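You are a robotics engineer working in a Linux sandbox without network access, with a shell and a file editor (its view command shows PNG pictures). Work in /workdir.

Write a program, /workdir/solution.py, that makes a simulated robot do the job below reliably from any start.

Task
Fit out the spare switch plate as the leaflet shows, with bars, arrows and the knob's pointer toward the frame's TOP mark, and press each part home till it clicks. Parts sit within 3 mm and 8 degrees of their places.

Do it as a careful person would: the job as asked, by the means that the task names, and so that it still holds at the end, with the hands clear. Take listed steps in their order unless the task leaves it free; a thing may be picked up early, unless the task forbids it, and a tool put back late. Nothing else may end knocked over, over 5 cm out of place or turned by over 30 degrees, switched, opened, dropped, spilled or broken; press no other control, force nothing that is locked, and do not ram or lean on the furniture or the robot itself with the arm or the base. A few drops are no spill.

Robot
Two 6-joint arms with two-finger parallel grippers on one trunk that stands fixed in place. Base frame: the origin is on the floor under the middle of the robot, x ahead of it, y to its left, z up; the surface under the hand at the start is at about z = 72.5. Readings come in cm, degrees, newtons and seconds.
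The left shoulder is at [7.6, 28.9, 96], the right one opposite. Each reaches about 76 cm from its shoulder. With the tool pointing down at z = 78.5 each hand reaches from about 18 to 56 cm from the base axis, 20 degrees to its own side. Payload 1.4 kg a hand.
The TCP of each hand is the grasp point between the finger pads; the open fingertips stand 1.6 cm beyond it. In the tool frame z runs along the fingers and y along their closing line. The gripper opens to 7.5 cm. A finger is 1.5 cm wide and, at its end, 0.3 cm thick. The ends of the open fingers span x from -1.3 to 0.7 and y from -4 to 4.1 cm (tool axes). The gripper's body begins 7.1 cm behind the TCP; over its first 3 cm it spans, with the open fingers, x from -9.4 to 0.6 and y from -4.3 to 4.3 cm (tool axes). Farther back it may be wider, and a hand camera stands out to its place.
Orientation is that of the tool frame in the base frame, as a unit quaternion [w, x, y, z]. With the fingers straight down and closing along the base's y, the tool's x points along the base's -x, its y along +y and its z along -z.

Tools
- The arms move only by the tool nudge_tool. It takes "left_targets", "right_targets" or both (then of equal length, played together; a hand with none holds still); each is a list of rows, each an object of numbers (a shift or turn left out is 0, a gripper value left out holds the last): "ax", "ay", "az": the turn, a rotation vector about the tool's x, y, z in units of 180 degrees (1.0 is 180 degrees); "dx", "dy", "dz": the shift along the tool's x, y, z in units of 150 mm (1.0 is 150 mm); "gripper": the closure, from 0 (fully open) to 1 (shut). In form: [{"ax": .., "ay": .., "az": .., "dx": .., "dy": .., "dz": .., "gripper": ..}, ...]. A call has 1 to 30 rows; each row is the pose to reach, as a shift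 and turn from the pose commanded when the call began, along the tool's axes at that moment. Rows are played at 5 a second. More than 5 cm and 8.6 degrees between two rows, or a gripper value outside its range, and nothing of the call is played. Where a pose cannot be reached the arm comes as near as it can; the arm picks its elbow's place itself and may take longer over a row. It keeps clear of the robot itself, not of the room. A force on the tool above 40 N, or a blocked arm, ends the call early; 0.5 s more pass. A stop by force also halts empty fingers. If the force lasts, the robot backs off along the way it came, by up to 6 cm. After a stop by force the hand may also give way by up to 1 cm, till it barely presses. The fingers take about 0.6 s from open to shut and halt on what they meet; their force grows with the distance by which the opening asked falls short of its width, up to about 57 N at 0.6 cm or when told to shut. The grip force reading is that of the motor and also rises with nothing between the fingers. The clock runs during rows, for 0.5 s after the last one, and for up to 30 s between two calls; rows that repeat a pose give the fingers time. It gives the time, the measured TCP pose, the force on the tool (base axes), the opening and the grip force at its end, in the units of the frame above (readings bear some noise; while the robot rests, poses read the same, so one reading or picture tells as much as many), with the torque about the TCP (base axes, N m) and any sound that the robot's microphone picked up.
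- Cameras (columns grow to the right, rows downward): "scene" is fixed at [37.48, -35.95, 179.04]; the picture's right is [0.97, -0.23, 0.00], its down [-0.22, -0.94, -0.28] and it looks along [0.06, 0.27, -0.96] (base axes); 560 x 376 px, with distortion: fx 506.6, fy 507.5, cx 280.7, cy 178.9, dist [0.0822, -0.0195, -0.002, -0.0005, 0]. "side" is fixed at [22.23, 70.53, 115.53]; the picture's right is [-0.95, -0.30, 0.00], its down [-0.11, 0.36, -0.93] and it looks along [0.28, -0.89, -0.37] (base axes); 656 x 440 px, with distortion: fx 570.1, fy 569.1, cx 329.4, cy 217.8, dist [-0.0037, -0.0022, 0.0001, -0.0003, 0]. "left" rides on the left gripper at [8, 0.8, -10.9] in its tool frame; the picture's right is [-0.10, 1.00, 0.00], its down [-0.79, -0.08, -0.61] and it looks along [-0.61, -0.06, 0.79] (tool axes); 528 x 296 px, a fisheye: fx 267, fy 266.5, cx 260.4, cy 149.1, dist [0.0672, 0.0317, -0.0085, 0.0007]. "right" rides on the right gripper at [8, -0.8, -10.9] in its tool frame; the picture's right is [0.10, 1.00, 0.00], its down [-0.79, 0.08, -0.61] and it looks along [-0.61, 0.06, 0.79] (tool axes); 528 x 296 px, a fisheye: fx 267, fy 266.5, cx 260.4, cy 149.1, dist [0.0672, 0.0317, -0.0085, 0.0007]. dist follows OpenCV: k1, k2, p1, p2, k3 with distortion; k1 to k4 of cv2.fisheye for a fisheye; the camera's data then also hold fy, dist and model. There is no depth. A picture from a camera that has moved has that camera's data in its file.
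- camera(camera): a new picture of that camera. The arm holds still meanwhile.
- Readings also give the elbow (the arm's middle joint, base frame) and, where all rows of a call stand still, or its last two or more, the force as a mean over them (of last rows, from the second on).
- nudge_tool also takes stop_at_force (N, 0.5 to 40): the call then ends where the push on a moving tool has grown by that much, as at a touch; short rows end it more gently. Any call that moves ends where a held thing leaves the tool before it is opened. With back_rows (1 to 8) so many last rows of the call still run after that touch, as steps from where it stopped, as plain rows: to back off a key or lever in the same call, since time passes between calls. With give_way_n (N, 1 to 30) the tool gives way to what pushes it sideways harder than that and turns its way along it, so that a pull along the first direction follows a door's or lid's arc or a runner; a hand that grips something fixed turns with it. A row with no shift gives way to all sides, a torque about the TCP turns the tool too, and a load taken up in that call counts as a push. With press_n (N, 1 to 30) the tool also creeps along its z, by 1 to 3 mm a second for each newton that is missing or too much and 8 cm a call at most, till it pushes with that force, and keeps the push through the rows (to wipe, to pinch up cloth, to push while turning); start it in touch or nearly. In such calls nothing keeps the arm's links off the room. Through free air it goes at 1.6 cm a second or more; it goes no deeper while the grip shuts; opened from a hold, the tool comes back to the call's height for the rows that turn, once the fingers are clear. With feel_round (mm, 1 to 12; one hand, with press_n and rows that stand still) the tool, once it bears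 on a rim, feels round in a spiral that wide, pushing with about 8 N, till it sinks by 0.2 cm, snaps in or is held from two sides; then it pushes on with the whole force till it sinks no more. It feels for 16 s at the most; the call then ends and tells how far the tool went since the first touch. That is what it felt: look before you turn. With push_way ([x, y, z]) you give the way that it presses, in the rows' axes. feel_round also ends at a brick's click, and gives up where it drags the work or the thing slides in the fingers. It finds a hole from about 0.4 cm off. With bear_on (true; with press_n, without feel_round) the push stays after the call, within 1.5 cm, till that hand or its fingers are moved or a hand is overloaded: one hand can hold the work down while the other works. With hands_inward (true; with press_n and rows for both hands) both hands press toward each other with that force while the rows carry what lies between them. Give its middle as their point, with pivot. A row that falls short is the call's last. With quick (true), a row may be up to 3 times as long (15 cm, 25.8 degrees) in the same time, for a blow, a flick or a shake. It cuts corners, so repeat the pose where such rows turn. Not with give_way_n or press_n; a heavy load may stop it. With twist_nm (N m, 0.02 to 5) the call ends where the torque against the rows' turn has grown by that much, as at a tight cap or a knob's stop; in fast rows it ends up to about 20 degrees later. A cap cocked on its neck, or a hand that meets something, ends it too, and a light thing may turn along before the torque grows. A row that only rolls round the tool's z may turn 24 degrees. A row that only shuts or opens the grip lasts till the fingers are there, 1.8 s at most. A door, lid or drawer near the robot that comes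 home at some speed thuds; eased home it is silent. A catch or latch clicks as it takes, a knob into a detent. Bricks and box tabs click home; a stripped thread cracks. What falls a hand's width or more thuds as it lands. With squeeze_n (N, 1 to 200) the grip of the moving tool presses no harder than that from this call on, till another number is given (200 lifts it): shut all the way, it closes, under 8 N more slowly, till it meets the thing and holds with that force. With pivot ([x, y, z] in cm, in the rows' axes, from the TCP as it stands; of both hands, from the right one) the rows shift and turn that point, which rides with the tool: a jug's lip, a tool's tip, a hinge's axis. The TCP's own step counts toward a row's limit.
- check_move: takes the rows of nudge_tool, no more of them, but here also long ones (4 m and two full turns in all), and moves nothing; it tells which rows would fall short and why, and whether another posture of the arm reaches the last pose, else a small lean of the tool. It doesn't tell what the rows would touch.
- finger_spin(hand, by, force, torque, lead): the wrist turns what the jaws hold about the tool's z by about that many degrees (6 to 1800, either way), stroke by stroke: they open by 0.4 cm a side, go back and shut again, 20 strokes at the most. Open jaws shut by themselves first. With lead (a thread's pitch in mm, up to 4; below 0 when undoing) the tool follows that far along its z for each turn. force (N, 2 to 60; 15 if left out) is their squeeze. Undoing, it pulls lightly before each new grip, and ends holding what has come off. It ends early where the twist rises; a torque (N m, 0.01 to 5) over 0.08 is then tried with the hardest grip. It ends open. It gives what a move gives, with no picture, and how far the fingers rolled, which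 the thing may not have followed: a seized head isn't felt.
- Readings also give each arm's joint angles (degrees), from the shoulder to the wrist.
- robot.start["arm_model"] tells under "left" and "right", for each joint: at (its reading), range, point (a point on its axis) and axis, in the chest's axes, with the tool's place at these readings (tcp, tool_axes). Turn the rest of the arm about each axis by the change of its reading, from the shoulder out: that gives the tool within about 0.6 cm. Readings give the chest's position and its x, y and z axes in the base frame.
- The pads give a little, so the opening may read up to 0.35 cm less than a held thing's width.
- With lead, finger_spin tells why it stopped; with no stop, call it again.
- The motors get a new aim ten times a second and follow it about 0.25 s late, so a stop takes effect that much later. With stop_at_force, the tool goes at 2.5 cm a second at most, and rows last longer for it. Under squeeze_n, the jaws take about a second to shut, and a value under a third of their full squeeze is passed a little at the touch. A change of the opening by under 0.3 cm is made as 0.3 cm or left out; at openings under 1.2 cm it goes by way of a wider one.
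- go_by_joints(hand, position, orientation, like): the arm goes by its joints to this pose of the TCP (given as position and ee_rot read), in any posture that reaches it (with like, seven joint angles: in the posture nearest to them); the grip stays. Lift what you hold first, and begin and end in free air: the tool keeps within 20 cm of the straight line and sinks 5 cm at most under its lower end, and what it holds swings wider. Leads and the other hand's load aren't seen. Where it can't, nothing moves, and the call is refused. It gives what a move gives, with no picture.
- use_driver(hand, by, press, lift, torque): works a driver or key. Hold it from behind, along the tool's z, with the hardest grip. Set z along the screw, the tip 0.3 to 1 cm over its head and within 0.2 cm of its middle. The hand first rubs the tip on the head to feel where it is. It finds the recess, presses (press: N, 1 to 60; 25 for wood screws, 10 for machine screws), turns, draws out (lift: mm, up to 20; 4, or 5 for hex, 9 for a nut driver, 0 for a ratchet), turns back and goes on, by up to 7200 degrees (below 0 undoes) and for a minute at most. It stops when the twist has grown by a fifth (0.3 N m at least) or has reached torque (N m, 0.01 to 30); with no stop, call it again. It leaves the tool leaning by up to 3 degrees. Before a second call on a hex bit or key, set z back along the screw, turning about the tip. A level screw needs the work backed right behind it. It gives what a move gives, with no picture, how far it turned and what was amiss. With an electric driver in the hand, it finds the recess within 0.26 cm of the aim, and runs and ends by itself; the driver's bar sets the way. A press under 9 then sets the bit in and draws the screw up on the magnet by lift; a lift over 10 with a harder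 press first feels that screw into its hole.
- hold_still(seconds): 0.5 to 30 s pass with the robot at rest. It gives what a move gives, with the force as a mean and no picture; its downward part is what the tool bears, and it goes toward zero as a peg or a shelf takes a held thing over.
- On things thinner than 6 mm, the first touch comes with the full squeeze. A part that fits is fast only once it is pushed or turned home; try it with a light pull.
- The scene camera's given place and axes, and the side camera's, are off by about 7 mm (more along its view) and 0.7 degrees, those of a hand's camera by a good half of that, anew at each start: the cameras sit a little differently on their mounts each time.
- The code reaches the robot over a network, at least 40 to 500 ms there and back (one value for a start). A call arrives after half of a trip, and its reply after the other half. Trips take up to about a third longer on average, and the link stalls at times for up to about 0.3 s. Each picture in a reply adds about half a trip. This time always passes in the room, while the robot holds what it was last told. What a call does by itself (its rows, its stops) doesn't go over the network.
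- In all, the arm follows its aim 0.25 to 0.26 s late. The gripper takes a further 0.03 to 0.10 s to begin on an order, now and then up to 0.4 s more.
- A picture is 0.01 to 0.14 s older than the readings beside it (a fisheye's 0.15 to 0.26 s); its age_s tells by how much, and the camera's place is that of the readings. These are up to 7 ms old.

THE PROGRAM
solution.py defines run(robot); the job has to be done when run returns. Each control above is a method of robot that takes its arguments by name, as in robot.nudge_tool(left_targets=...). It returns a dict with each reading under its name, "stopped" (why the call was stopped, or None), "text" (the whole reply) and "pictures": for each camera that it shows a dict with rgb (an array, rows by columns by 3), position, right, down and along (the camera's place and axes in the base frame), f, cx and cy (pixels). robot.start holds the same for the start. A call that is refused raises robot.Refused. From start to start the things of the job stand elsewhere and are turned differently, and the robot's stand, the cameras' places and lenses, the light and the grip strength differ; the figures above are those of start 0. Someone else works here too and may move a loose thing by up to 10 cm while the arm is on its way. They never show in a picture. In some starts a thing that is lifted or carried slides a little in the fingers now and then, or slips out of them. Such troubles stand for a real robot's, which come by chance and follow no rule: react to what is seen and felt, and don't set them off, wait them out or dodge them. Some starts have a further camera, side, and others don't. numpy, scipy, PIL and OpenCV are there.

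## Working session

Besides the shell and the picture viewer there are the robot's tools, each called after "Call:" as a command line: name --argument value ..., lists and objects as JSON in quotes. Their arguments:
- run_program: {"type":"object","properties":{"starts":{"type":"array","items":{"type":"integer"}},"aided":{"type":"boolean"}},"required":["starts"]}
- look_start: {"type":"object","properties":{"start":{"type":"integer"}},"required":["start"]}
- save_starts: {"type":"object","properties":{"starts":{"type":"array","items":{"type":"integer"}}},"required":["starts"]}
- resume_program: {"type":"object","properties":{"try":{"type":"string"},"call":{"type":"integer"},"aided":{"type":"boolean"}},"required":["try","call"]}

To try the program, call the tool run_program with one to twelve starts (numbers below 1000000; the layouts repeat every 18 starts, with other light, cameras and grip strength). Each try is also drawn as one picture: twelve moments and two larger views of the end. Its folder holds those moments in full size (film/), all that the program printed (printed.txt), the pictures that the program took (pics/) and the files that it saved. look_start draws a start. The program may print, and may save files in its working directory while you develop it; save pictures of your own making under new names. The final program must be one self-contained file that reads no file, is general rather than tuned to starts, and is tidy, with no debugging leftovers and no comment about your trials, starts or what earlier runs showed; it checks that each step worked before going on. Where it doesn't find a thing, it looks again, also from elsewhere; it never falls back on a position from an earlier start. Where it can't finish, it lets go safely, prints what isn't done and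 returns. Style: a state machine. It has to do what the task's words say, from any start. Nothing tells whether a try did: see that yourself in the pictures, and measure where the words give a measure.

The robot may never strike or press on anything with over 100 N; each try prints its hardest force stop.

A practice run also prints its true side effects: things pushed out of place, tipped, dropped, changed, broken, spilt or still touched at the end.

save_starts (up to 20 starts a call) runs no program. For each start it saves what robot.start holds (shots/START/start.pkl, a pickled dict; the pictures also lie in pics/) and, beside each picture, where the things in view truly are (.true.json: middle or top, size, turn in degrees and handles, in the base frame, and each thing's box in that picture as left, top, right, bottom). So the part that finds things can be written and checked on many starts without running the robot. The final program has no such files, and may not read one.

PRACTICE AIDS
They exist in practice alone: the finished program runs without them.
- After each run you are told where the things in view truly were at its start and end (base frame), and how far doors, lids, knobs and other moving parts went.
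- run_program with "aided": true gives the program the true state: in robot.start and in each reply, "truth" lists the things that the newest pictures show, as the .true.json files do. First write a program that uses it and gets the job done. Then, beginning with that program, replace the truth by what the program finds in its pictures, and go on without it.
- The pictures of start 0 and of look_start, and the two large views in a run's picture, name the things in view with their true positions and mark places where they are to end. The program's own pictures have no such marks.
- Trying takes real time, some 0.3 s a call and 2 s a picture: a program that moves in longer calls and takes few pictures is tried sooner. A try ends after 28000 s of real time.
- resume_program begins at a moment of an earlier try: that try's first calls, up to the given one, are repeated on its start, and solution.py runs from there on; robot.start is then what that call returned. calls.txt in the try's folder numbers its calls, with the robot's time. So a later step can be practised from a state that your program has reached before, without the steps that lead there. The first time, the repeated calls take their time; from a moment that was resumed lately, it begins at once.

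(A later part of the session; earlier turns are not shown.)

```bash
cd /workdir && cat src/p2.py src/p3.py src/p4.py
```

```text
# ---------------------------------------------------------------- pictures and edges

class View:
    """A picture with its lens. T is the camera's pose, prior what is known of it; hidden marks what the robot covers."""

    def __init__(self, picture):
        self.image = np.asarray(picture['rgb'], np.float32)
        self.size = np.array(self.image.shape[1::-1])
        self.focal = np.array([picture['f'], picture.get('fy', picture['f'])])
        self.middle = np.array([picture['cx'], picture['cy']])
        self.dist = np.array(picture.get('dist', np.zeros(5)), float)
        self.fisheye = picture.get('model') == 'fisheye'
        axes = np.array([picture['right'], picture['down'], picture['along']], float).T
        self.T = pose(Rotation.from_matrix(axes).as_matrix(), picture['position'])
        self.hidden = np.zeros(self.image.shape[:2], np.uint8)
        self.tones = self.odds = self.prior = None

    def project(self, X):
        """Pixels of points given in the camera's axes."""
        k = self.dist
        if self.fisheye:
            r = np.hypot(X[..., 0], X[..., 1]) + 1e-9
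            a = np.minimum(np.arctan2(r, X[..., 2]), 1.5)
            b = a * a
            scale = a * (1 + b * (k[0] + b * (k[1] + b * (k[2] + b * k[3])))) / r
            return X[..., :2] * scale[..., None] * self.focal + self.middle
        x, y = np.moveaxis(np.clip(X[..., :2] / np.maximum(X[..., 2:], 1e-3), -1.3, 1.3), -1, 0)
        b = x * x + y * y
        gain = 1 + b * (k[0] + b * (k[1] + b * k[4]))
        bent = [x * gain + 2 * k[2] * x * y + k[3] * (b + 2 * x * x), y * gain + k[2] * (b + 2 * y * y) + 2 * k[3] * x * y]
        return np.stack(bent, -1) * self.focal + self.middle

    def pixels(self, points):
        return self.project(xf(inv(self.T), points))

    def rays(self, pixels):
        K = np.array([[self.focal[0], 0, self.middle[0]], [0, self.focal[1], self.middle[1]], [0, 0, 1]])
        undistort = cv2.fisheye.undistortPoints if self.fisheye else cv2.undistortPoints
        flat = undistort(np.asarray(pixels, float).reshape(-1, 1, 2), K, self.dist)[:, 0]
        return unit(np.c_[flat, np.ones(len(flat))])

    def on_plane(self, pixels, z):
        rays = self.rays(pixels) @ self.T[:3, :3].T
        return self.T[:3, 3] + rays * ((z - self.T[2, 3]) / np.minimum(rays[:, 2], -0.02))[:, None]

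    def shows(self, pixels, border=4):
        inside = ((pixels > border) & (pixels < self.size - 1 - border)).all(-1)
        u, v = np.moveaxis(np.clip(pixels, 0, self.size - 1).round().astype(int), -1, 0)
        return inside & (self.hidden[v, u] == 0)

    def colours(self, pixels):
        grid = np.atleast_3d(pixels).reshape(len(pixels), -1, 2).astype(np.float32)
        return cv2.remap(self.image, grid[..., 0], grid[..., 1], cv2.INTER_CUBIC, borderMode=cv2.BORDER_REPLICATE)

    def table_colour(self):
        """The colour of the bluest large surface in the work area."""
        pixels = self.pixels(np.mgrid[25:70:60j, -30:30:60j, TABLE:TABLE:1j].reshape(3, -1).T)
        colours = np.maximum(self.colours(pixels[self.shows(pixels)])[:, 0], 0)
        warmth = np.log((colours[:, 0] + 8) / (colours[:, 2] + 8))
        return np.median(colours[np.abs(warmth - np.percentile(warmth, 15)) < 0.08], axis=0)

    def sort_colours(self, table):
        """Gives each pixel its odds, from -1 to 1, of showing each material."""
        self.tones = np.log((cv2.GaussianBlur(self.image, (0, 0), 0.6) + 8) / (table + 8)).astype(np.float32)
        r, g, b = np.moveaxis(self.tones, -1, 0)
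        light, warmth, green = (r + g + b) / 3, r - b, g - (r + b) / 2
        grain = 0.04 + 0.04 * np.clip(-light, 0, 2)
        misses = [((light - np.clip(light, dark, bright)) / soft) ** 2 + ((warmth - np.clip(warmth, cold, warm)) / grain) ** 2
                  + ((green - base - slope * warmth) / (grain + 0.03 * np.abs(warmth))) ** 2
                  for dark, bright, soft, cold, warm, base, slope in MATERIALS.values()]
        self.odds = (2 * np.exp(-0.5 * np.array(misses)) - 1) * (self.hidden == 0)
        self.odds[:, [0, -1]] = self.odds[:, :, [0, -1]] = 0

    def outline(self, shape, T, grow):
        """Mask of the pixels that a shape covers, grown by some pixels."""
        mask = np.zeros_like(self.hidden)
        X = xf(inv(self.T) @ T, shape.edge)
        for k in range(len(shape.solids)):
            pixels = self.project(X[(shape.owner == k) & (X[:, 2] > 0.5)])
            if len(pixels) > 2:
                cv2.fillConvexPoly(mask, cv2.convexHull(pixels.round().astype(np.int32)), 1)
        return cv2.dilate(mask, np.ones((2 * grow + 1,) * 2, np.uint8))

    def slopes(self, pixels, normals, reach):
        """Offsets along the normals, and how steeply the colour changes there."""
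        offsets = np.arange(-reach - 2.5, reach + 2.51, 0.5)
        across = normals[:, ::-1] * [1, -1]
        profile = np.mean([self.colours((pixels + t * across)[:, None] + offsets[:, None] * normals[:, None])
                           for t in (-1.5, -0.5, 0.5, 1.5)], axis=0)
        x = np.arange(-4, 5) * 0.5
        kernel = x * np.exp(-x * x / 1.28)
        slope = cv2.filter2D(profile, -1, (kernel / (kernel @ x))[None].astype(np.float32))
        return offsets[4:-4], np.linalg.norm(slope[:, 4:-4], axis=2)

    def ridges(self):
        """For eight directions, how clearly each pixel lies on an edge that faces that way."""
        smooth = cv2.GaussianBlur(self.image, (0, 0), 0.9)
        du, dv = [cv2.Sobel(smooth, -1, *order, scale=0.125) for order in ((1, 0), (0, 1))]
        steep = np.array([np.linalg.norm(np.cos(a) * du + np.sin(a) * dv, axis=2) for a in np.arange(8) * np.pi / 8])
        clear = np.maximum(steep - 2 * np.roll(steep, 4, axis=0) - 1, 0) / (cv2.dilate(steep.max(0), np.ones((3, 3))) + 4)
        return np.array([cv2.GaussianBlur(layer, (0, 0), 1.0) for layer in clear]) * (self.hidden == 0)

    def edges(self, pixels, normals, reach):
        """Offset and strength of the likeliest edge along each normal."""
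        offsets, steep = self.slopes(pixels, normals, reach)
        peak = (steep[:, 1:-1] >= steep[:, :-2]) & (steep[:, 1:-1] > steep[:, 2:])
        j = (peak * np.sqrt(steep[:, 1:-1]) * np.exp(-0.75 * (offsets[1:-1] / reach) ** 2)).argmax(1) + 1
        rows = np.arange(len(pixels))
        a, b, c = steep[rows, j - 1], steep[rows, j], steep[rows, j + 1]
        found = peak[rows, j - 1]
        return offsets[j] + found * 0.25 * (a - c) / np.minimum(a - 2 * b + c, -1e-6), found * b


class Body:
    """A shape at a pose T. With a prior (information on a twist about a pivot) a fit may move it."""

    def __init__(self, shape, T, prior=None, pivot=None, held=False, measured=True):
        self.shape, self.T, self.prior, self.held, self.measured = shape, T, prior, held, measured
        self.start, self.pivot = T, pose(p=xf(T, shape.centre)) if pivot is None else pivot
        self.match, self.points = 0.0, 0

    def moved(self, T, angle=0):
        """The same body with the same prior at another pose, both turned about its z."""
        body = copy.copy(self)
        body.T, body.start = T @ turn('z', angle), self.start @ turn('z', angle)
        return body


def first_hits(scene, rays):
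    """Distance, body, material and face normal that each ray meets in a list of (shape, pose in the camera)."""
    depth, body, solid = np.full(len(rays), 1e9), np.full(len(rays), -1), np.zeros(len(rays), int)
    material, normal = np.zeros(len(rays), int), np.zeros((len(rays), 3))
    for i, (shape, T) in enumerate(scene):
        centre = xf(T, shape.centre)
        near = np.flatnonzero(centre @ centre - np.maximum(rays @ centre, 0) ** 2 < shape.radius ** 2)
        if len(near):
            t, k, n = shape.cast(inv(T)[:3, 3], rays[near] @ T[:3, :3])
            first = t < depth[near] - 1e-4
            near, k = near[first], k[first]
            depth[near], body[near], solid[near] = t[first], i, k
            material[near], normal[near] = shape.materials[k], n[first] @ T[:3, :3].T
    return depth, body, solid, material, normal


def visible_edges(view, scene, i, room=2.0):
    """Edge points of scene[i] that the picture shows clear of other edges, and the normals there."""
    shape, T = scene[i]
    facing = ((inv(T)[:3, 3] - shape.edge)[:, None] * shape.normals).sum(2) > 0
    index = np.flatnonzero(facing.any(1))
    X = xf(T, shape.edge[index])
    distance = np.linalg.norm(X, axis=1)
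    pixels = view.project(X)
    along = view.project(X + 0.01 * shape.along[index] @ T[:3, :3].T) - pixels
    keep = view.shows(pixels) & (X[:, 2] > 1) & (np.linalg.norm(along, axis=1) > 0.002 * view.focal[0] / distance)
    index, distance, pixels, normals = index[keep], distance[keep], pixels[keep], unit(along[keep])[:, ::-1] * [-1, 1]
    if not len(index) or not shape.solids:
        return index, normals
    offsets = np.array([-room, -0.15, 0.15, room])
    hits = first_hits(scene, view.rays((pixels + offsets[:, None, None] * normals).reshape(-1, 2)))
    depth, body, solid, material, normal = [hit.reshape((4, len(index)) + hit.shape[1:]) for hit in hits]
    pixel = distance / view.focal[0]

    def differ(a, b, parallel):
        step = np.abs(depth[a] - depth[b]) > 0.3 + 5 * pixel * abs(offsets[a] - offsets[b])
        bent = (normal[a] * normal[b]).sum(1) < parallel
        return (material[a] != material[b]) | (body[a] != body[b]) | ((body[a] >= 0) & (bent | step))

    own = (body == i) & (solid == shape.owner[index]) & (np.abs(depth - distance) < 0.1 + pixel)
    keep = (own[1] | own[2]) & differ(1, 2, 0.85) & (depth[1:3].min(0) > distance - 0.25 - pixel)
    keep &= ~differ(0, 1, 0.5) & ~differ(2, 3, 0.5)
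    return index[keep], normals[keep]


def edge_rows(view, X, normals):
    """How far the edges at the points X (camera axes) move along their normals with a twist of these points."""
    here = view.project(X)
    g = np.stack([((view.project(X + 0.001 * e) - here) * normals).sum(1) for e in np.eye(3)], 1) / 0.001
    return np.c_[g, np.cross(X, g)]


def adjoint(T):
    """Takes a twist about T's origin, in T's axes, to the axes in which T is given."""
    R, p = T[:3, :3], T[:3, 3]
    return np.block([[R, np.cross(p, R.T).T], [np.zeros((3, 3)), R]])


def fit(view, bodies, camera_prior=None, reaches=(5, 3, 2, 1.5), guess=None):
    """Moves the camera and the free bodies till their edges lie on the picture's. Held bodies ride with the camera.

    Each body is left with the share of its edges that were found. Returns what the picture tells of the camera's pose.
    """
    free = [body for body in bodies if body.prior is not None]
    start = view.T
    prior = np.zeros((6 + 6 * len(free),) * 2)
    for k, information in enumerate([1e10 * np.eye(6) if camera_prior is None else camera_prior] + [b.prior for b in free]):
        prior[6 * k:6 * k + 6, 6 * k:6 * k + 6] = information
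    x = np.zeros(len(prior))
    if guess is not None:
        view.T, x[:6] = guess, between(start, guess)
    for k, body in enumerate(free, 1):
        x[6 * k:6 * k + 6] = between(body.pivot, body.T @ inv(body.start) @ body.pivot)

    def to_camera(body):
        return inv(start if body.held else view.T)

    for reach in reaches:
        scene = [(body.shape, to_camera(body) @ body.T) for body in bodies]
        found = []
        for i, body in enumerate(bodies):
            body.match, body.points = 0.0, 0
            index, normals = visible_edges(view, scene, i) if body.measured else ([], [])
            if len(index) > 3:
                pixels = view.project(xf(scene[i][1], body.shape.edge[index]))
                offset, strength = view.edges(pixels, normals, reach)
                weight = np.clip((strength - 2.5) / 10, 0, 1) ** 2
                found.append((body, body.shape.edge[index], pixels + offset[:, None] * normals, normals, weight))
        for scale in (0.7 * reach, 0.4 * reach, 0.3 * reach):
            H, b = np.zeros_like(prior), np.zeros(len(x))
            for body, points, targets, normals, weight in found:
                X = xf(to_camera(body) @ body.T, points)
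                error = ((targets - view.project(X)) * normals).sum(1)
                rows, J = edge_rows(view, X, normals), np.zeros((len(X), len(x)))
                if not body.held:
                    J[:, :6] = -rows
                w = weight / (1 + (error / scale) ** 2) ** 2 / 0.6 ** 2
                if body.prior is not None:
                    k = 6 + 6 * free.index(body)
                    J[:, k:k + 6] = rows @ adjoint(to_camera(body) @ body.pivot @ pose(p=x[k:k + 3]))
                H, b = H + J.T @ (w[:, None] * J), b + J.T @ (w * error)
                body.match, body.points = np.mean((np.abs(error) < 0.8) & (weight > 0.01)), len(X)
            x += np.linalg.solve(H + prior, b - prior @ x)
            view.T = start @ twist(x[:6])
            for k, body in enumerate(free, 1):
                body.T = body.pivot @ twist(x[6 * k:6 * k + 6]) @ inv(body.pivot) @ body.start
    for body in bodies:
        if body.held:
            body.T = view.T @ inv(start) @ body.T
    return H[:6, :6] - H[:6, 6:] @ np.linalg.solve((H + prior)[6:, 6:], H[6:, :6])


# ---------------------------------------------------------------- the robot's build

SHOULDERS = {'left': np.array([6.0, 30.0, 96.0]), 'right': np.array([6.0, -30.0, 96.0])}
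LIMITS = np.array([[-120, 120], [-88, 118], [24, 175], [-88, 88], [-88, 88], [-118, 118]])
STIFFNESS = np.array([8000, 8000, 8000, 1000, 1000, 1000])  # N cm per radian
WRIST = np.array([4.4, 0.0, 16.63])
UPPER_ARM, FOREARM = 26.4, np.hypot(24.5, 6.0)


def links(hand, q):
    """Poses of the upper arm, forearm, wrist, hand and tool at the joint angles q (degrees)."""
    a = np.moveaxis(np.asarray(q, float), -1, 0)
    upper = pose(p=SHOULDERS[hand]) @ turn('z', a[0]) @ shift(2.0) @ turn('y', a[1])
    fore = upper @ shift(z=UPPER_ARM) @ turn('y', a[2] - 90)
    wrist = fore @ shift(24.5, 0.0, 6.0) @ turn('y', a[3])
    palm = wrist @ shift(7.4) @ turn('z', a[4]) @ turn('x', a[5]) @ turn('y', 90)
    return upper, fore, wrist, palm, palm @ pose(p=WRIST)


def forward(hand, q):
    return links(hand, q)[-1]


def joints(hand, T):
    """Joint angles for tool poses. Out of reach, the elbow lies beyond its limit."""
    R = T[..., :3, :3]
    x, y, z = np.moveaxis(T[..., :3, 3] - R @ WRIST - SHOULDERS[hand], -1, 0)
    swing = np.degrees(np.arctan2(y, x))
    M = turn('z', -swing)[..., :3, :3] @ R
    pitch = np.arctan2(-M[..., 2, 2], M[..., 0, 2])
    yaw = np.degrees(np.arcsin(np.clip(M[..., 1, 2], -1, 1)))
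    N = (turn('z', -yaw) @ turn('y', -np.degrees(pitch)))[..., :3, :3] @ M
    roll = np.degrees(np.arctan2(N[..., 2, 1], N[..., 1, 1]))
    u, v = np.hypot(x, y) - 2.0 - 7.4 * np.cos(pitch), z + 7.4 * np.sin(pitch)
    d = np.clip(np.hypot(u, v), 2, UPPER_ARM + FOREARM - 1e-6)
    lift = 90 - np.degrees(np.arctan2(v, u) + np.arccos((UPPER_ARM ** 2 + d * d - FOREARM ** 2) / (2 * UPPER_ARM * d)))
    elbow = 180 + np.degrees(np.arctan2(6, 24.5) - np.arccos((UPPER_ARM ** 2 + FOREARM ** 2 - d * d) / (2 * UPPER_ARM * FOREARM)))
    return np.stack([swing, lift, elbow, np.degrees(pitch) - lift - elbow + 90, yaw, roll], -1)


def within_limits(q):
    """The nearest postures that the joints allow. An elbow that is too straight is bent about the line to the wrist."""
    q = q + np.maximum(LIMITS[2, 0] + 1 - q[..., 2:3], 0) * [0, -0.49, 1, -0.51, 0, 0]
    return np.clip(q, LIMITS[:, 0] + 1, LIMITS[:, 1] - 1)


def pushing(hand, q, point, force):
    """The posture to aim at, for an arm that stays in the posture q to press at a point of its tool with a force."""
    levers = (xf(forward(hand, q + 0.01 * np.eye(6)), point) - xf(forward(hand, q), point)) / np.radians(0.01)
    return q + np.degrees(levers @ force / STIFFNESS)


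def leeway(q):
    """Degrees left to the nearest joint limit."""
    return np.minimum(q - LIMITS[:, 0], LIMITS[:, 1] - q).min(-1)


def slab(*levels):
    """Convex solid through rectangles (z, x from, x to, y from, y to)."""
    return np.array([[x, y, z] for z, x0, x1, y0, y1 in levels for x in (x0, x1) for y in (y0, y1)]), 'black'


TIP = 1.62
FINGER = Shape([slab((TIP, -0.55, 0.65, 0, 0.3), (-1.1, -2.95, 0.65, 0, 0.8)),
                slab((-1.1, -2.95, 0.65, 0, 0.8), (-3.5, -5.1, 0.65, 0, 1.8)),
                slab((-3.5, -5.1, 0.65, 0, 1.8), (-4.8, -9.4, 0.65, 0, 2.4), (-5.6, -9.4, 0.65, 0, 2.4))], spacing=0.3)
HAND = Shape([slab((-5.6, -9.4, 0.6, -4.3, 4.3), (-10.1, -9.4, 0.6, -4.3, 4.3)),
              slab((-10.1, -7.6, -1.2, -3.2, 3.2), (-21, -7.6, -1.2, -3.2, 3.2)),
              slab((-11.4, -1.2, 8, -1.5, 1.5), (-12.8, -1.2, 8, -1.5, 1.5)),
              slab((-10.3, 7.2, 10.8, -2.6, 2.6), (-14.0, 7.2, 10.8, -2.6, 2.6))], spacing=1.0)
LINKS = [Shape([slab((-5, -5, 5, -5, 5), (31, -5, 5, -5, 5))], spacing=5),
         Shape([slab((-4, -4, 29, -4.5, 4.5), (10, -4, 29, -4.5, 4.5))], spacing=5),
         Shape([slab((-4, -4, 12, -4.5, 4.5), (9, -4, 12, -4.5, 4.5))], spacing=5)]
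MOUNTS = {hand: pose(Rotation.from_matrix(np.array([[-0.098 * s, 0.995, 0], [-0.787, -0.077 * s, -0.612],
                                                    [-0.609, -0.06 * s, 0.791]]).T).as_matrix(), (8.0, 0.78 * s, -10.9))
          for hand, s in (('left', 1), ('right', -1))}


def fingers(T, opening):
    return [(FINGER, T @ np.diag([1.0, s, 1, 1]) @ shift(y=opening / 2)) for s in (1, -1)]


def gripper(T, opening):
    return fingers(T, opening) + [(HAND, T)]


class FingerOutline:
    """The lines of the two fingers that a hand camera sees against the table."""
    solids, centre, radius = [], np.zeros(3), 0
    CORNERS = np.array([[-5.04, 0.185, -3.5], [-0.54, -0.04, 1.39], [0.81, 0.04, 1.42], [0.61, 0.19, 1.78],
                        [0.52, 0.78, -1.13], [0.46, 2.36, -4.77], [0.58, 2.37, -5.21], [0.78, 2.2, -5.38]])
    STRETCHES = [(0.3, 0.97, 24), (0.15, 0.85, 6), (0.5, 0.5, 1), (0.1, 0.9, 14), (0.06, 0.94, 20), (0.25, 0.75, 4), (0.1, 0.6, 5)]

    def __init__(self, opening):
        corners = self.CORNERS + (0, opening / 2, 0)
        rows = np.array([[(a + (b - a) * t) * (1, s, 1), unit(b - a) * (1, s, 1)] for s in (1, -1)
                         for a, b, stretch in zip(corners, corners[1:], self.STRETCHES) for t in np.linspace(*stretch)])
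        self.edge, self.along = rows[:, 0], rows[:, 1]
        self.normals = np.tile([UP, -UP], (len(rows), 1, 1))


# ---------------------------------------------------------------- finding things in a picture

WORK_AREA = (22.0, 79.0, -58.0, 54.0)
ON_TABLE = sigmas(0.6, 0.6, 0.003, 0.02, 0.02, 8)
SUPPORTS = {'frame': FRAME_TOP, 'rest': 2.8, 'board': 1.68}
GROUNDS = [list(MATERIALS).index(material) for material in ('table', 'mat', 'wood')]
RANDOM = np.random.default_rng(0)
Find = collections.namedtuple('Find', 'merit body camera')


def score(view, shape, poses, odds):
    """Sum of the odds over the pixels that the shape covers, for each of many poses."""
    C = (inv(view.T) @ poses).astype(np.float32)
    X = xf(C, shape.spots.astype(np.float32))
    facing = np.maximum(inv(C)[:, :3, 3] @ shape.spot_normals.T - (shape.spots * shape.spot_normals).sum(1), 0)
    u, v = np.moveaxis(np.clip(view.project(X) + 0.5, 0, view.size - 1).astype(int), -1, 0)
    return (odds[shape.spot_materials, v, u] * facing * np.einsum('knc,knc->kn', X, X) ** -1.5).sum(1)


def jog(poses, pivot, information, size, count):
    """So many copies of the poses, each moved by a random twist about a pivot."""
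    twists = RANDOM.normal(size=(count, 6)) @ np.linalg.cholesky(np.linalg.inv(information)).T
    return pivot @ twist(size * twists) @ inv(pivot) @ poses[np.arange(count) % len(poses)]


def climb(rate, poses, pivot, information, kept=6):
    """The best rated of the poses, bettered by ever smaller random twists."""
    for size in (1, 0.7, 0.5, 0.3, 0.2, 0):
        rates = np.concatenate([rate(part) for part in np.array_split(poses, len(poses) // 500 + 1)])
        best = poses[np.argsort(-rates)[:kept]]
        poses = np.concatenate([best, jog(best, pivot, information, size, 30 * kept)])
    return best[0]


def seek(view, bodies, others, pivot, information):
    """The motion, among those that the information leaves likely, after which the bodies' edges best meet the picture's."""
    scene, still = [(body.shape, inv(view.T) @ body.T) for body in bodies + others], np.eye(4)[None]
    edges = [visible_edges(view, scene, i, 1.0) for i in range(len(bodies))]
    points = np.vstack([xf(body.T, body.shape.edge[index]) for body, (index, _) in zip(bodies, edges)])
    if len(points) < 10:
        return still[0]
    some, normals = slice(None, None, len(points) // 200 + 1), np.vstack([normals for _, normals in edges])
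    points, facing = points[some], (np.arctan2(*normals[some].T[::-1]) * 8 / np.pi).round().astype(int) % 8

    def rate(motions):
        u, v = np.moveaxis(np.clip(view.project(xf(inv(view.T) @ motions, points)) + 0.5, 0, view.size - 1).astype(int), -1, 0)
        return view.ridges[facing, v, u].mean(1)

    return climb(rate, np.concatenate([still, jog(still, pivot, information, 1.3, 4000)]), pivot, 16 * information, 24)


def judge(view, bodies, body):
    """How well the picture's colours bear a body out, and how well its marks stand out; both up to 1."""
    shape, scene = body.shape, [(b.shape, inv(view.T) @ b.T) for b in bodies]
    corners = view.pixels(xf(body.T, shape.edge))
    step = max(1, int(np.sqrt(np.ptp(corners, axis=0).prod()) / 60))
    low, high = np.clip([corners.min(0) - 4 * step, corners.max(0) + 5 * step], 0, view.size).astype(int)
    if (high - low).min() < 4:
        return -1.0, 0.0
    v, u = np.mgrid[low[1]:high[1]:step, low[0]:high[0]:step]
    _, owner, solid, material, _ = first_hits(scene, view.rays(np.c_[u.ravel(), v.ravel()]))
    owner, solid, material = [hit.reshape(u.shape) for hit in (owner, solid, material)]
    shown, odds, tones = view.hidden[v, u] == 0, view.odds[:, v, u], view.tones[v, u]
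    own = shown & (owner == bodies.index(body))
    if own.sum() < 20:
        return -1.0, 0.0

    def around(mask, width):
        return (cv2.dilate(mask.astype(np.uint8), np.ones((2 * width + 1,) * 2, np.uint8)) > 0) & ~mask

    plain, halo = own & (solid < shape.plain), shown & (owner < 0) & around(own, 3) & ~around(own, 1)
    areas = [(m, plain & (material == m)) for m in np.unique(material[plain])]
    cores = [odds[m][area & ~around(~area, 1)] for m, area in areas]
    agreement = sum(core.sum() / (len(core) + 1) ** 0.5 for core in cores) / (1 + sum(len(core) ** 0.5 for core in cores))
    spill = sum(np.maximum(odds[m][halo & around(area, 3)], 0).sum() for m, area in areas) / (halo.sum() + 10)
    contrasts = []
    for k in range(shape.plain, len(shape.solids)):
        mark = own & (solid == k)
        host = plain & around(mark, 3)
        if mark.any() and host.any():
            contrast = (tones[mark].mean(0) - np.median(tones[host], axis=0)) @ MARK_TONES[shape.solids[k][1]]
            contrasts.append(np.clip(contrast, -0.5, 1) * mark.sum() / (mark.sum() + 1))
    return agreement - spill, np.mean(contrasts) if contrasts else 0.5


MARK_TONES = {'hole': (-0.5, -1.5, -1.5), 'grey': (0.6, 0.6, 0.6), 'white': (0.5, 0.5, 0.5),
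              'red': (2, -2, 0), 'yellow': (1, 1, -2), 'blue': (-2, 0, 2)}


def merit(view, bodies, body):
    """One figure for a fitted body: about 1 for the right thing in the right pose."""
    agreement, marks = judge(view, bodies, body)
    return 0.4 * agreement + 0.6 * body.match ** 2 + 0.2 * marks - 0.1


def blobs(view, odds, name, area, count):
    """Places on the table where the thing's telling material gathers."""
    shape = SHAPES[name]
    solid = shape.solids[1 if name.endswith(('switch', 'rocker', 'socket', 'regulator')) else 0]
    size = 0.3 * np.sqrt(np.ptp(solid[0], axis=0)[:2].prod()) if shape.radius < 5 else 2.5
    grid = np.moveaxis(np.mgrid[area[0] - 3:area[1] + 3:0.25, area[2] - 3:area[3] + 3:0.25], 0, -1)
    height = np.full(grid.shape[:2] + (1,), TABLE + min(shape.high[2], 2.5))
    pixels = view.pixels(np.concatenate([grid, height], -1)).astype(np.float32)
    flat, bare = [cv2.remap(np.maximum(odds[materials].max(0), 0), pixels, None, cv2.INTER_LINEAR)
                  for materials in ([list(MATERIALS).index(solid[1])], GROUNDS)]
    blob = cv2.GaussianBlur(flat, (0, 0), 4 * size) - 0.9 * cv2.GaussianBlur(flat, (0, 0), 9 * size)
    blob *= np.minimum(1, 0.05 + 4 * cv2.GaussianBlur(bare, (0, 0), 4 * size + 5))
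    peak = (blob == cv2.dilate(blob, np.ones((9, 9)))) & (blob > 0.02)
    peak[:12], peak[-12:], peak[:, :12], peak[:, -12:] = False, False, False, False
    return grid[peak][np.argsort(-blob[peak])[:count]]


def ground(points, things):
    """Height of what a thing lies on at each of these points."""
    z = np.full(len(points), TABLE)
    for name, height in SUPPORTS.items():
        if name in things:
            local = xf(inv(things[name]), np.c_[points[:, :2], z])
            z[(np.abs(local[:, :2]) < SHAPES[name].high[:2]).all(1)] = TABLE + height
    return z


def at_rest(shape, T):
    """The pose on the table into which a shape falls when it is let go."""
    rests = (shape.rests[:, None] @ shape.twins).reshape(-1, 4, 4)
    rest = rests[np.argmax(rests[:, 2, :3] @ T[2, :3])]
    centre = xf(T, shape.centre)
    T = about(centre, align(T[:3, :3] @ rest[2, :3], UP)) @ T
    return shift(z=TABLE + xf(rest, shape.centre)[2] - centre[2]) @ T


def backdrop(view, things, name):
    """The other things as bodies, and the colour odds without what these account for."""
    others = [Body(SHAPES[other], T, measured=False) for other, T in things.items() if other != name]
    odds = view.odds.copy()
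    for other in others:
        covered = view.outline(other.shape, other.T, 1) > 0
        for m in set(other.shape.materials) - set(GROUNDS):
            odds[m][covered] = np.minimum(odds[m][covered], 0)
    return others, odds


def best_turn(view, body, others, trust=0.2):
    """Fits a body, and tries the turns that leave its outline alike, trusting the given one. Gives the best Find."""
    expected, slack = view.T, None if view.prior is None or body.held else view.prior / 4
    fit(view, others + [body], slack, (4, 2.5, 1.5))
    if len(body.shape.turns) > len(body.shape.twins):
        turned = [body.moved(body.T, angle) for angle in body.shape.turns]
        body = max(turned, key=lambda option: sum(judge(view, others + [option], option)) + trust * (option is turned[0]))
        guess, view.T = view.T, expected
        fit(view, others + [body], slack, (2, 1.5), guess)
    find, view.T = Find(merit(view, others + [body], body), body, view.T), expected
    return find


def best_fit(view, body, others, odds, information):
    """The best Find of a body from where it is expected, and from where its edges and its colours lead."""
    tinted = climb(lambda poses: score(view, body.shape, poses, odds), jog(body.T[None], body.pivot, information, 1.5, 1000),
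                   body.pivot, 4 * information)
    guesses = body.T, seek(view, [body], others, body.pivot, information) @ body.T, tinted
    return max((best_turn(view, body.moved(T), others) for T in guesses), key=lambda find: find.merit)


def identify(view, name, place, things, others, odds, any_side):
    """The Find of a thing, if it were what lies at this place."""
    shape, found = SHAPES[name], []
    step = 0.7 if shape.radius < 5 else 1.5
    points = place + step * np.array([p for p in itertools.product(range(-2, 3), repeat=2) if np.hypot(*p) < 2.3])
    points = np.c_[points, ground(points, things)]
    for k, rest in enumerate(shape.rests if any_side and shape.radius < 5 else shape.rests[:1]):
        poses = pose(p=points)[:, None] @ turn('z', np.arange(0, 360, 20 if shape.radius < 5 else 8)) @ rest
        T = climb(lambda options: score(view, shape, options, odds), poses.reshape(-1, 4, 4), shift(*place, TABLE),
                  sigmas(step / 2, step / 2, 1e-4, 1e-3, 1e-3, 30 / shape.radius))
        find = best_turn(view, Body(shape, T, ON_TABLE), others, 0)
        found.append(find._replace(merit=find.merit - 0.03 * (k > 0)))
    return max(found, key=lambda find: find.merit)


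def locate(view, names, things, area=WORK_AREA, any_side=False):
    """Searches a picture for those of the named things that are not known yet, the large ones first."""
    for group in SEARCH_ORDER:
        wanted = [name for name in group if name.replace('full ', '') in set(names) - set(things)]
        if not wanted:
            continue
        others, odds = backdrop(view, things, None)
        places, options = [], {}
        for name in wanted:
            for place in blobs(view, odds, name, area, len(wanted) + 2):
                near = [k for k, other in enumerate(places) if np.linalg.norm(other - place) < 2.2] + [len(places)]
                places.append(place)
                options.setdefault((name, near[0]), identify(view, name, place, things, others, odds, any_side))
        gains = np.array([[max(options.get((name, k), (0,))[0] - FOUND, 0) for k in range(len(places))] for name in wanted])
        for i, k in zip(*linear_sum_assignment(-gains)):
            if gains[i, k] > 0:
                things[wanted[i].replace('full ', '')] = options[wanted[i], k].body.T
                LOG.append((wanted[i], gains[i, k] + FOUND))
                if wanted[i] == 'full rest':
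                    things['cover'] = things['rest'] @ shift(z=SUPPORTS['rest'])


SEARCH_ORDER = [('full rest',), ('frame',), ('rest',), ('cover',), ('full board',), ('board',), ('guard',),
                ('blue switch', 'blue rocker'), ('yellow switch', 'yellow rocker'), ('red switch', 'red rocker'),
                ('socket', 'regulator', 'blank', 'knob')]
THINGS = ['frame', 'rest', 'board', *LEAFLET]
FOUND, STILL_THERE = 0.5, 0.33
LOG = []
```

```bash
cd /workdir && cat src/p5.py src/p5b.py
```

```text
# ---------------------------------------------------------------- the arms

class Rig:
    """Kalman filter on the errors of the robot, in a world that is tied to the frame.

    The robot's stand has a shift and a turn. Each arm has joint offsets, a shift of its shoulder, a twist of its
    camera, and further joint offsets that hold only near one posture.
    """
    JOINTS, SHOULDER, MOUNT, LOCAL = np.arange(6), np.arange(6, 9), np.arange(9, 15), np.arange(15, 21)
    LOCAL_SPREAD = np.array([0.1, 0.15, 0.2, 0.25, 0.3, 0.3])
    FIRST = {'left': 3, 'right': 24}

    def __init__(self):
        arm = np.r_[0.7, 1.2, 1.5, 2.5, 2.0, 2.5, 0.7, 0.5, 0.35, 0.25, 0.25, 0.45, [0.008] * 3, self.LOCAL_SPREAD]
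        self.x, self.P = np.zeros(45), np.diag(np.r_[1.8, 1.8, 0.5, arm, arm] ** 2)
        self.postures = {}

    def errors(self, hand, x=None):
        """Pose of the arm's base, offsets of its joints, and the camera's pose on the tool."""
        x = self.x if x is None else x
        own = x[self.FIRST[hand]:]
        base = shift(x[0], x[1]) @ turn('z', x[2]) @ pose(p=own[self.SHOULDER])
        return base, own[self.JOINTS] + own[self.LOCAL], MOUNTS[hand] @ twist(own[self.MOUNT])

    def tool(self, hand, q, x=None):
        base, offsets, _ = self.errors(hand, x)
        return base @ forward(hand, q + offsets)

    def camera(self, hand, q, x=None):
        return self.tool(hand, q, x) @ self.errors(hand, x)[2]

    def joints(self, hand, T):
        """The joint angles to ask for, to bring the tool truly to these poses."""
        base, offsets, _ = self.errors(hand)
        return joints(hand, inv(base) @ T) - offsets

    def move_on(self, hand, q):
        """Forgets as much of the local offsets as the posture has changed."""
        kept = 0.9 * np.exp(-np.linalg.norm(q - self.postures.get(hand, q)) / 30)
        self.postures[hand], local = q, self.FIRST[hand] + self.LOCAL
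        self.x[local] *= kept
        self.P[local] *= kept
        self.P[:, local] *= kept
        self.P[local, local] += (1 - kept ** 2) * self.LOCAL_SPREAD ** 2

    def expect(self, model):
        """The pose that a model of the errors gives, its Jacobian and its information."""
        T = model(self.x)
        J = np.array([between(T, model(self.x + step)) for step in 1e-4 * np.eye(len(self.x))]).T / 1e-4
        return T, J, np.linalg.inv(J @ self.P @ J.T + 1e-10 * np.eye(6))

    def learn(self, model, T, information):
        """Takes in a pose that was fitted under the model's own prior, and what the picture told of it."""
        _, J, prior = self.expect(model)
        gain = self.P @ J.T @ prior
        for _ in range(3):
            self.x = self.x + gain @ between(model(self.x), T)
        information = information @ np.linalg.inv(np.eye(6) + np.linalg.inv(sigmas(*[0.04] * 3, *[0.12] * 3)) @ information)
        self.P = self.P - gain @ (np.linalg.inv(prior) - np.linalg.inv(prior + information)) @ gain.T


class Trouble(Exception):
    """A step did not work."""


def paced(hand, path, length, angle):
    """As few of a dense path's postures as keep each row within a length and an angle."""
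    path = within_limits(path)
    poses = forward(hand, path)
    steps = inv(poses[:-1]) @ poses[1:]
    costs = np.maximum(np.linalg.norm(steps[:, :3, 3], axis=1) / length,
                       np.degrees(np.linalg.norm(rotvec(steps[:, :3, :3]), axis=1)) / angle)
    spent = np.r_[0, np.cumsum(costs + 1e-9)]
    marks = np.linspace(0, spent[-1], int(spent[-1]) + 2)[1:]
    return np.stack([np.interp(marks, spent, joint) for joint in path.T], 1)


class Arm:
    """One arm. Poses that it takes and gives are true ones, as far as the rig knows."""
    SHAKE = np.outer(np.repeat([0.6, -0.48, 0.36, -0.26, 0.17, -0.09, 0], 2), [0.7, 1, -1, 1, 1, 1])

    def __init__(self, robot, rig, hand):
        self.robot, self.rig, self.hand, self.clicks = robot, rig, hand, 0
        self.note(robot.start)
        self.aim = self.q

    def note(self, reply):
        w, x, y, z = reply[self.hand + '_ee_rot']
        self.q = joints(self.hand, pose(Rotation.from_quat([x, y, z, w]).as_matrix(), reply[self.hand + '_position']))
        self.opening, self.reply = reply[self.hand + '_gripper_width'], reply
        self.clicks += any(sound in str(reply.get('heard')) for sound in ('snap', 'click'))

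    @property
    def tool(self):
        return self.rig.tool(self.hand, self.q)

    @property
    def aimed(self):
        return self.rig.tool(self.hand, self.aim)

    def play(self, path, opening=None, lag=3.0):
        """Plays postures as rows. If the arm is stopped or lags too far, it aims at where it has got to."""
        for first in range(0, len(path), 30):
            part = within_limits(np.array(path[first:first + 30]))
            start = forward(self.hand, self.aim)
            rows = [dict(zip(('dx', 'dy', 'dz', 'ax', 'ay', 'az'), (between(start, T) / np.repeat([15, np.pi], 3)).tolist()))
                    for T in forward(self.hand, part)]
            if opening is not None:
                rows = [dict(row, gripper=float(np.clip(1 - opening / 7.5, 0, 1))) for row in rows]
            self.note(self.robot.nudge_tool(**{self.hand + '_targets': rows}))
            self.aim = part[-1]
            if self.reply['stopped'] or apart(self.aimed, self.tool)[0] > lag:
                self.aim = self.q
                raise Trouble(self.reply['stopped'] or f'the {self.hand} arm fell short')

    def straight(self, A, B):
        """Dense postures along the straight way between two poses."""
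        return self.rig.joints(self.hand, A @ twist(np.linspace(0, 1, 25)[:, None] * between(A, B)))

    def line(self, *poses, step=2.0, shake=0.0):
        """Goes straight from pose to pose. A fading shake at the end frees the joints from their friction."""
        legs = [paced(self.hand, self.straight(A, B), step, 5) for A, B in zip((self.aimed,) + poses, poses)]
        self.play(np.vstack(legs + [legs[-1][-1] + shake * self.SHAKE] * bool(shake)))

    def settle(self, T):
        """Goes the short way to a pose in free air, and takes the place where it comes to rest for its aim."""
        self.line(T, shake=1.0)
        self.aim = self.q

    def relax(self):
        """Takes back whatever the arm presses with."""
        self.play(paced(self.hand, np.linspace(self.aim, self.q, 25), 2.5, 6))

    def press(self, point, forces):
        """Presses straight down with a point of the tool, harder and harder till it clicks. Tells whether it did."""
        clicks = self.clicks
        for force in forces:
            aim = pushing(self.hand, self.q, point, -force * UP)
            self.play(paced(self.hand, np.linspace(self.aim, aim, 25), 1.2, 4), lag=np.inf)
            LOG.append(('press', force, xf(self.tool, point), self.reply[self.hand + '_contact_force'], self.clicks - clicks))
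            if self.clicks > clicks:
                break
        self.relax()
        return self.clicks > clicks

    def grip(self, opening):
        self.play([self.aim] * 4, opening)


# ---------------------------------------------------------------- grips and plans

def thinned(points, cell):
    return points[np.unique((points / cell).round(), axis=0, return_index=True)[1]]


class Relief:
    """The heights of the things on the table, on a fine grid."""
    CORNER, CELL, SIZE = np.array([10.0, -70.0]), 0.1, np.array([760, 1400])
    TIPS = np.vstack([FINGER.corners, thinned(FINGER.edge[FINGER.edge[:, 2] > -2.5], 0.7), thinned(FINGER.edge[FINGER.edge[:, 2] < -2.5], 2)])
    BULK = np.vstack([HAND.corners, thinned(np.vstack([HAND.edge, HAND.spots]), 2.5)])
    BULK = BULK[BULK[:, 2] > -15]

    def __init__(self, bodies):
        self.heights, self.maps = np.full(self.SIZE, TABLE, np.float32), {}
        for corners in sorted((xf(T, corners) for shape, T in bodies for corners, _ in shape.solids), key=lambda c: c[:, 2].max()):
            cells = ((corners[:, :2] - self.CORNER) / self.CELL).round().astype(np.int32)
            cv2.fillConvexPoly(self.heights, cv2.convexHull(cells[:, ::-1].copy()), corners[:, 2].max())

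    def under(self, points, margin):
        """The greatest height within a margin round each point."""
        if margin not in self.maps:
            self.maps[margin] = cv2.dilate(self.heights, np.ones((2 * round(margin / self.CELL) + 1,) * 2, np.uint8))
        i, j = np.moveaxis(np.clip((points[..., :2] - self.CORNER) / self.CELL + 0.5, 0, self.SIZE - 1).astype(int), -1, 0)
        return self.maps[margin][i, j]

    def gap(self, points, margin):
        return (points[..., 2] - self.under(points, margin)).min(-1)

    def tool_gap(self, tools, openings, margin):
        """How far the gripper could sink from each of these poses."""
        gaps = [self.gap(xf(tools, self.BULK), margin + 1.0)]
        for s in (1, -1):
            finger = tools.copy()
            finger[:, :3, 3] += tools[:, :3, 1] * np.reshape(openings, (-1, 1)) * s / 2
            gaps.append(self.gap(xf(finger, self.TIPS * (1, s, 1)), margin))
        return np.min(gaps, axis=0)

    def free_spots(self, count=3):
        """Places near the robot with room round them, the best first."""
        room = cv2.distanceTransform((self.heights < TABLE + 0.2).astype(np.uint8), cv2.DIST_L2, 3) * self.CELL
        spots = np.mgrid[29:47:1.0, -36:37:1.0].reshape(2, -1).T
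        worth = np.minimum(room[tuple(((spots - self.CORNER) / self.CELL).astype(int).T)], 9)
        worth -= 0.1 * np.abs(spots[:, 1]) + 0.15 * np.abs(spots[:, 0] - 35)
        chosen = []
        for _ in range(count):
            chosen.append(spots[worth.argmax()])
            worth[np.linalg.norm(spots - chosen[-1], axis=1) < 12] = -np.inf
        return np.c_[chosen, np.full(count, TABLE)]


Handle = collections.namedtuple('Handle', 'closing width points bites cost')
Pick = collections.namedtuple('Pick', 'hand tool grip width')
X, Y, Z = np.eye(3)
RIM = (BODY + FACE) / 2
ROLLS = np.arange(-180, 180, 7.5)
SIDES = (1, -1)


def round_handles(width, z, bites, cost):
    return [Handle(turn('z', angle)[:3, 0], width, [(0, 0, z)], bites, cost) for angle in range(0, 180, 15)]


def rail_handle(side, lean):
    """A pinch of the cover's long rail so shallow that the inner finger stays above the modules."""
    closing = np.array([0, side * np.cos(np.radians(lean)), -np.sin(np.radians(lean))])
    width = closing @ (0, side * 2.12, -0.6)
    return Handle(closing, width, [(x, side * 2.33, 0.6) + closing * width / 2 for x in (-1.2, 0, 1.2)], (0.35,), 0.02 * abs(lean - 12))


def across(z, bite, cost, offsets=(0,)):
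    return Handle(Z, z, [(x, y, z / 2) for x in (-0.25, 0.25) for y in offsets], (bite,), cost)


NARROW = [Handle(Y, 4.47, [(x, 0, RIM) for x in (-0.35, 0, 0.35)], (0.5, 0.9), 0), Handle(X, 2.16, [(0, 0, RIM)], (0.8,), 0.3),
          Handle(Y, 3.76, [(0, 0, 0.7)], (0.7,), 0.5), Handle(Y, 3.76, [(x, 0, 0.4) for x in (-0.4, 0.4)], (0.3,), 2.5)]
WIDE = [Handle(Y, 4.47, [(x, 0, RIM) for x in (-1, 0, 1)], (0.8,), 0), Handle(X, 4.41, [(0, y, RIM) for y in (-1, 0, 1)], (0.8,), 0.1),
        Handle(Y, 3.76, [(0, 0, 0.7)], (0.7,), 0.5), Handle(X, 4.02, [(0, 0, 0.7)], (0.7,), 0.5)]
HANDLES = {
    'socket': WIDE, 'regulator': WIDE,
    'switch': NARROW + [across(BOSS, 0.6, 0.5), across(BOSS, 0.3, 2.5, (-1.2, 1.2))],
    'blank': NARROW + [across(FACE, 0.6, 0.5), across(FACE, 0.3, 2.5, (-1.2, 1.2))],
    'cover': [rail_handle(side, lean) for side in (1, -1) for lean in (0, 8, 16, 24, 32)],
    'rocker': [Handle(Y, 4.4, [(0, 0, 0.5)], (0.15, 0.3), 0), Handle(X, 2.1, [(0, y, 0.5) for y in (-1.3, 0, 1.3)], (0.15, 0.3), 0.5)],
    'guard': [Handle(Y, 0.52, [(0, 0, 1.55)], (0.2, 0.4), 0)] + round_handles(4.0, 0.8, (0.45,), 1.0),
    'knob': round_handles(2.36, 0.9, (0.45,), 0) + round_handles(2.36, 1.15, (0.25,), 2) + [across(1.48, 0.7, 0.5)],
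}


class Grips:
    """Ways to hold a thing: tool poses in its axes, with widths and costs. Along a row they roll about the closing line."""

    def __init__(self, poses, widths, costs):
        self.poses = np.array(poses)
        self.widths, self.costs = [np.broadcast_to(np.reshape(values, (len(poses), -1)), self.poses.shape[:2]) for values in (widths, costs)]


@functools.lru_cache(None)
def grips_of(name):
    shape, rows = SHAPES[name], []
    for closing, width, points, bites, cost in HANDLES[kind(name)]:
        for point, bite, sign in itertools.product(points, bites, (1, -1)):
            poses = pose(align(Y, sign * closing), point) @ turn('y', ROLLS) @ shift(-0.05, 0, bite - TIP)
            skin = np.vstack([Relief.BULK] + [(Relief.TIPS + (0, width / 2 + 0.1, 0)) * (1, s, 1) for s in (1, -1)])
            clear = shape.depth(xf(poses, skin).reshape(-1, 3)).reshape(len(poses), -1).min(1) > 0
            off_centre = np.linalg.norm(np.subtract(point, np.mean(points, axis=0)))
            rows.append((poses, width, np.where(clear, cost + 0.2 * off_centre + 0.5 * (max(bites) - bite), np.inf)))
    return Grips(*zip(*rows))


def leaning(costs):
    """Costs of setting down, where a thing may be let go at a slant from which it falls onto its foot."""
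    return np.min([np.roll(costs, k, axis=-1) + 0.3 * k * k for k in range(-2, 3)], axis=0)


class Plan:
    """The cheapest way of a part to its seat, by way of set-downs on the table where it needs them."""
    MOVE, PLAY = 3.0, 1.3

    def __init__(self, rig, name, things):
        self.rig, self.name, self.shape, self.grips = rig, name, SHAPES[name], grips_of(name)
        self.around = Relief([(SHAPES[other], T) for other, T in things.items() if other != name])
        self.seat = seat_of(name, things)
        rests = (self.shape.rests[:, None] @ self.shape.twins).reshape(-1, 4, 4)
        rests = rests[np.unique(rests[:, 2].round(2) + 0.0, axis=0, return_index=True)[1]][:0 if name == 'cover' else None]
        yaws = turn('z', np.arange(0, 360, 30))
        self.stops = (pose(p=self.around.free_spots())[:, None, None] @ yaws[:, None] @ rests).reshape(-1, 4, 4)
        seating = self.MOVE + self.seating(self.grips).min((1, 2))
        self.onward = seating
        efforts = self.efforts(self.stops, self.grips, self.around)
        setting = leaning(efforts)
        for _ in range(3):
            self.to_go = (efforts + self.grips.costs + self.onward[:, None]).min((0, 2, 3))
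            self.onward = np.minimum(seating, self.MOVE + (setting + self.to_go[:, None, None]).min(1, initial=np.inf))
        self.everything = Relief([(SHAPES[other], T) for other, T in things.items()])

    def efforts(self, places, grips, relief, play=PLAY, margin=0.3, least=0.12):
        """For each hand, place of the part and grip: what it costs to be there, infinite where the hand cannot."""
        tools = places[:, None, None] @ grips.poses
        costs = np.full((len(SHOULDERS),) + tools.shape[:3], np.inf)
        index = np.argwhere((tools[..., 2, 2] < -0.55) & np.isfinite(grips.costs))
        tools, widths = tools[tuple(index.T)], grips.widths[tuple(index.T[1:])]
        slack = np.array([leeway(self.rig.joints(hand, tools)) for hand in SHOULDERS])
        keep = (slack.max(0) > 3) & clear_of_stand(tools)
        index, tools, slack = index[keep], tools[keep], slack[:, keep]
        gap = relief.tool_gap(tools, np.minimum(widths[keep] + play, 7.5), margin)
        tilt, pitch = np.degrees(np.arccos(np.minimum(-tools[:, 2, 2], 1))), np.degrees(np.arcsin(-tools[:, 2, 0]))
        cost = (tilt / 35) ** 2 + (np.maximum(pitch, 0) / 40) ** 2 + 3 * np.maximum(0.45 - gap, 0) + np.maximum(14 - slack, 0) ** 2 / 60
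        costs[(slice(None), *index.T)] = np.where((slack > 3) & (gap > least), cost, np.inf)
        return costs

    def seating(self, grips, least=0.02):
        """The costs of seating the part, for each hand, side that it comes from, turn that leaves it alike, and grip."""
        fit, twins = FITS[kind(self.name)], self.shape.twins
        deepest = self.efforts(self.seat @ shift(z=fit.low) @ twins, grips, self.around, 0.4, 0, least)
        costs = np.stack([deepest + self.efforts(self.seat @ shift(z=-1.0) @ way_in(self.name, side)[0] @ twins, grips, self.around, 0, 0, least)
                          for side in SIDES], 1)
        if self.name == 'cover':
            gripped = (twins[:, None, None] @ grips.poses @ shift(z=TIP))[..., 1, 3]
            costs = np.where(np.multiply.outer(SIDES, gripped) < 0, costs, np.inf)
        return costs

    def first_grip(self, T, shunned=()):
        """The best Pick of the part where it lies, or None. It may meet the part askew, for the fingers turn it as they shut."""
        swivels = np.outer([0, 1, -1, 2, -2], [0, 0, 0, 0, 0, 0.2])
        stretches = RANDOM.normal(size=(300, 6)) * [0.15, 0.15, 0.15, 0.05, 0.05, 0.25]
        pivot = shift(*xf(T, self.shape.centre))
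        for twists in (swivels, stretches):
            places = pivot @ twist(twists) @ inv(pivot) @ T
            costs = self.efforts(places, self.grips, self.everything) + self.grips.costs + self.onward[:, None]
            costs += np.linalg.norm(twists * [4, 4, 4, 20, 20, 10], axis=1)[:, None, None] * max(1, self.shape.radius / 5)
            for pick in shunned:
                alike = ((places[:, None, None] @ self.grips.poses) * pick.tool)[..., :3, :3].sum((-1, -2)) > 2.9
                costs[list(SHOULDERS).index(pick.hand)] += 2.5 * alike
            h, k, m, a = np.unravel_index(costs.argmin(), costs.shape)
            if np.isfinite(costs.min()):
                return Pick(list(SHOULDERS)[h], places[k] @ self.grips.poses[m, a], self.grips.poses[m, a], self.grips.widths[m, a])

    def destination(self, hand, grip, width, may_seat=True):
        """The poses that take the part in this grip into its seat; or else its one pose on the table; or none."""
        h, rolls = list(SHOULDERS).index(hand), np.arange(-2, 3)
        fit = FITS[kind(self.name)]
        seating = self.seating(Grips([[grip]], width, 0), fit.low - fit.caught)[h, :, :, 0, 0]
        if may_seat and np.isfinite(seating.min()):
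            side, twin = np.unravel_index(seating.argmin(), seating.shape)
            return self.seat @ way_in(self.name, SIDES[side]) @ self.shape.twins[twin]
        rolled = grip @ shift(z=TIP - 0.6) @ turn('y', 7.5 * rolls) @ shift(z=0.6 - TIP)
        costs = self.efforts(self.stops, Grips([rolled], width, 0), self.around, least=-0.4)[h, :, 0]
        costs += 0.3 * rolls ** 2 + np.minimum(self.to_go, 50)[:, None]
        if np.isfinite(costs.min(initial=np.inf)):
            k, a = np.unravel_index(costs.argmin(), costs.shape)
            T = self.stops[k] @ rolled[a] @ inv(grip)
            return [shift(z=TABLE - xf(T, self.shape.corners)[:, 2].min()) @ T]
        return []
```

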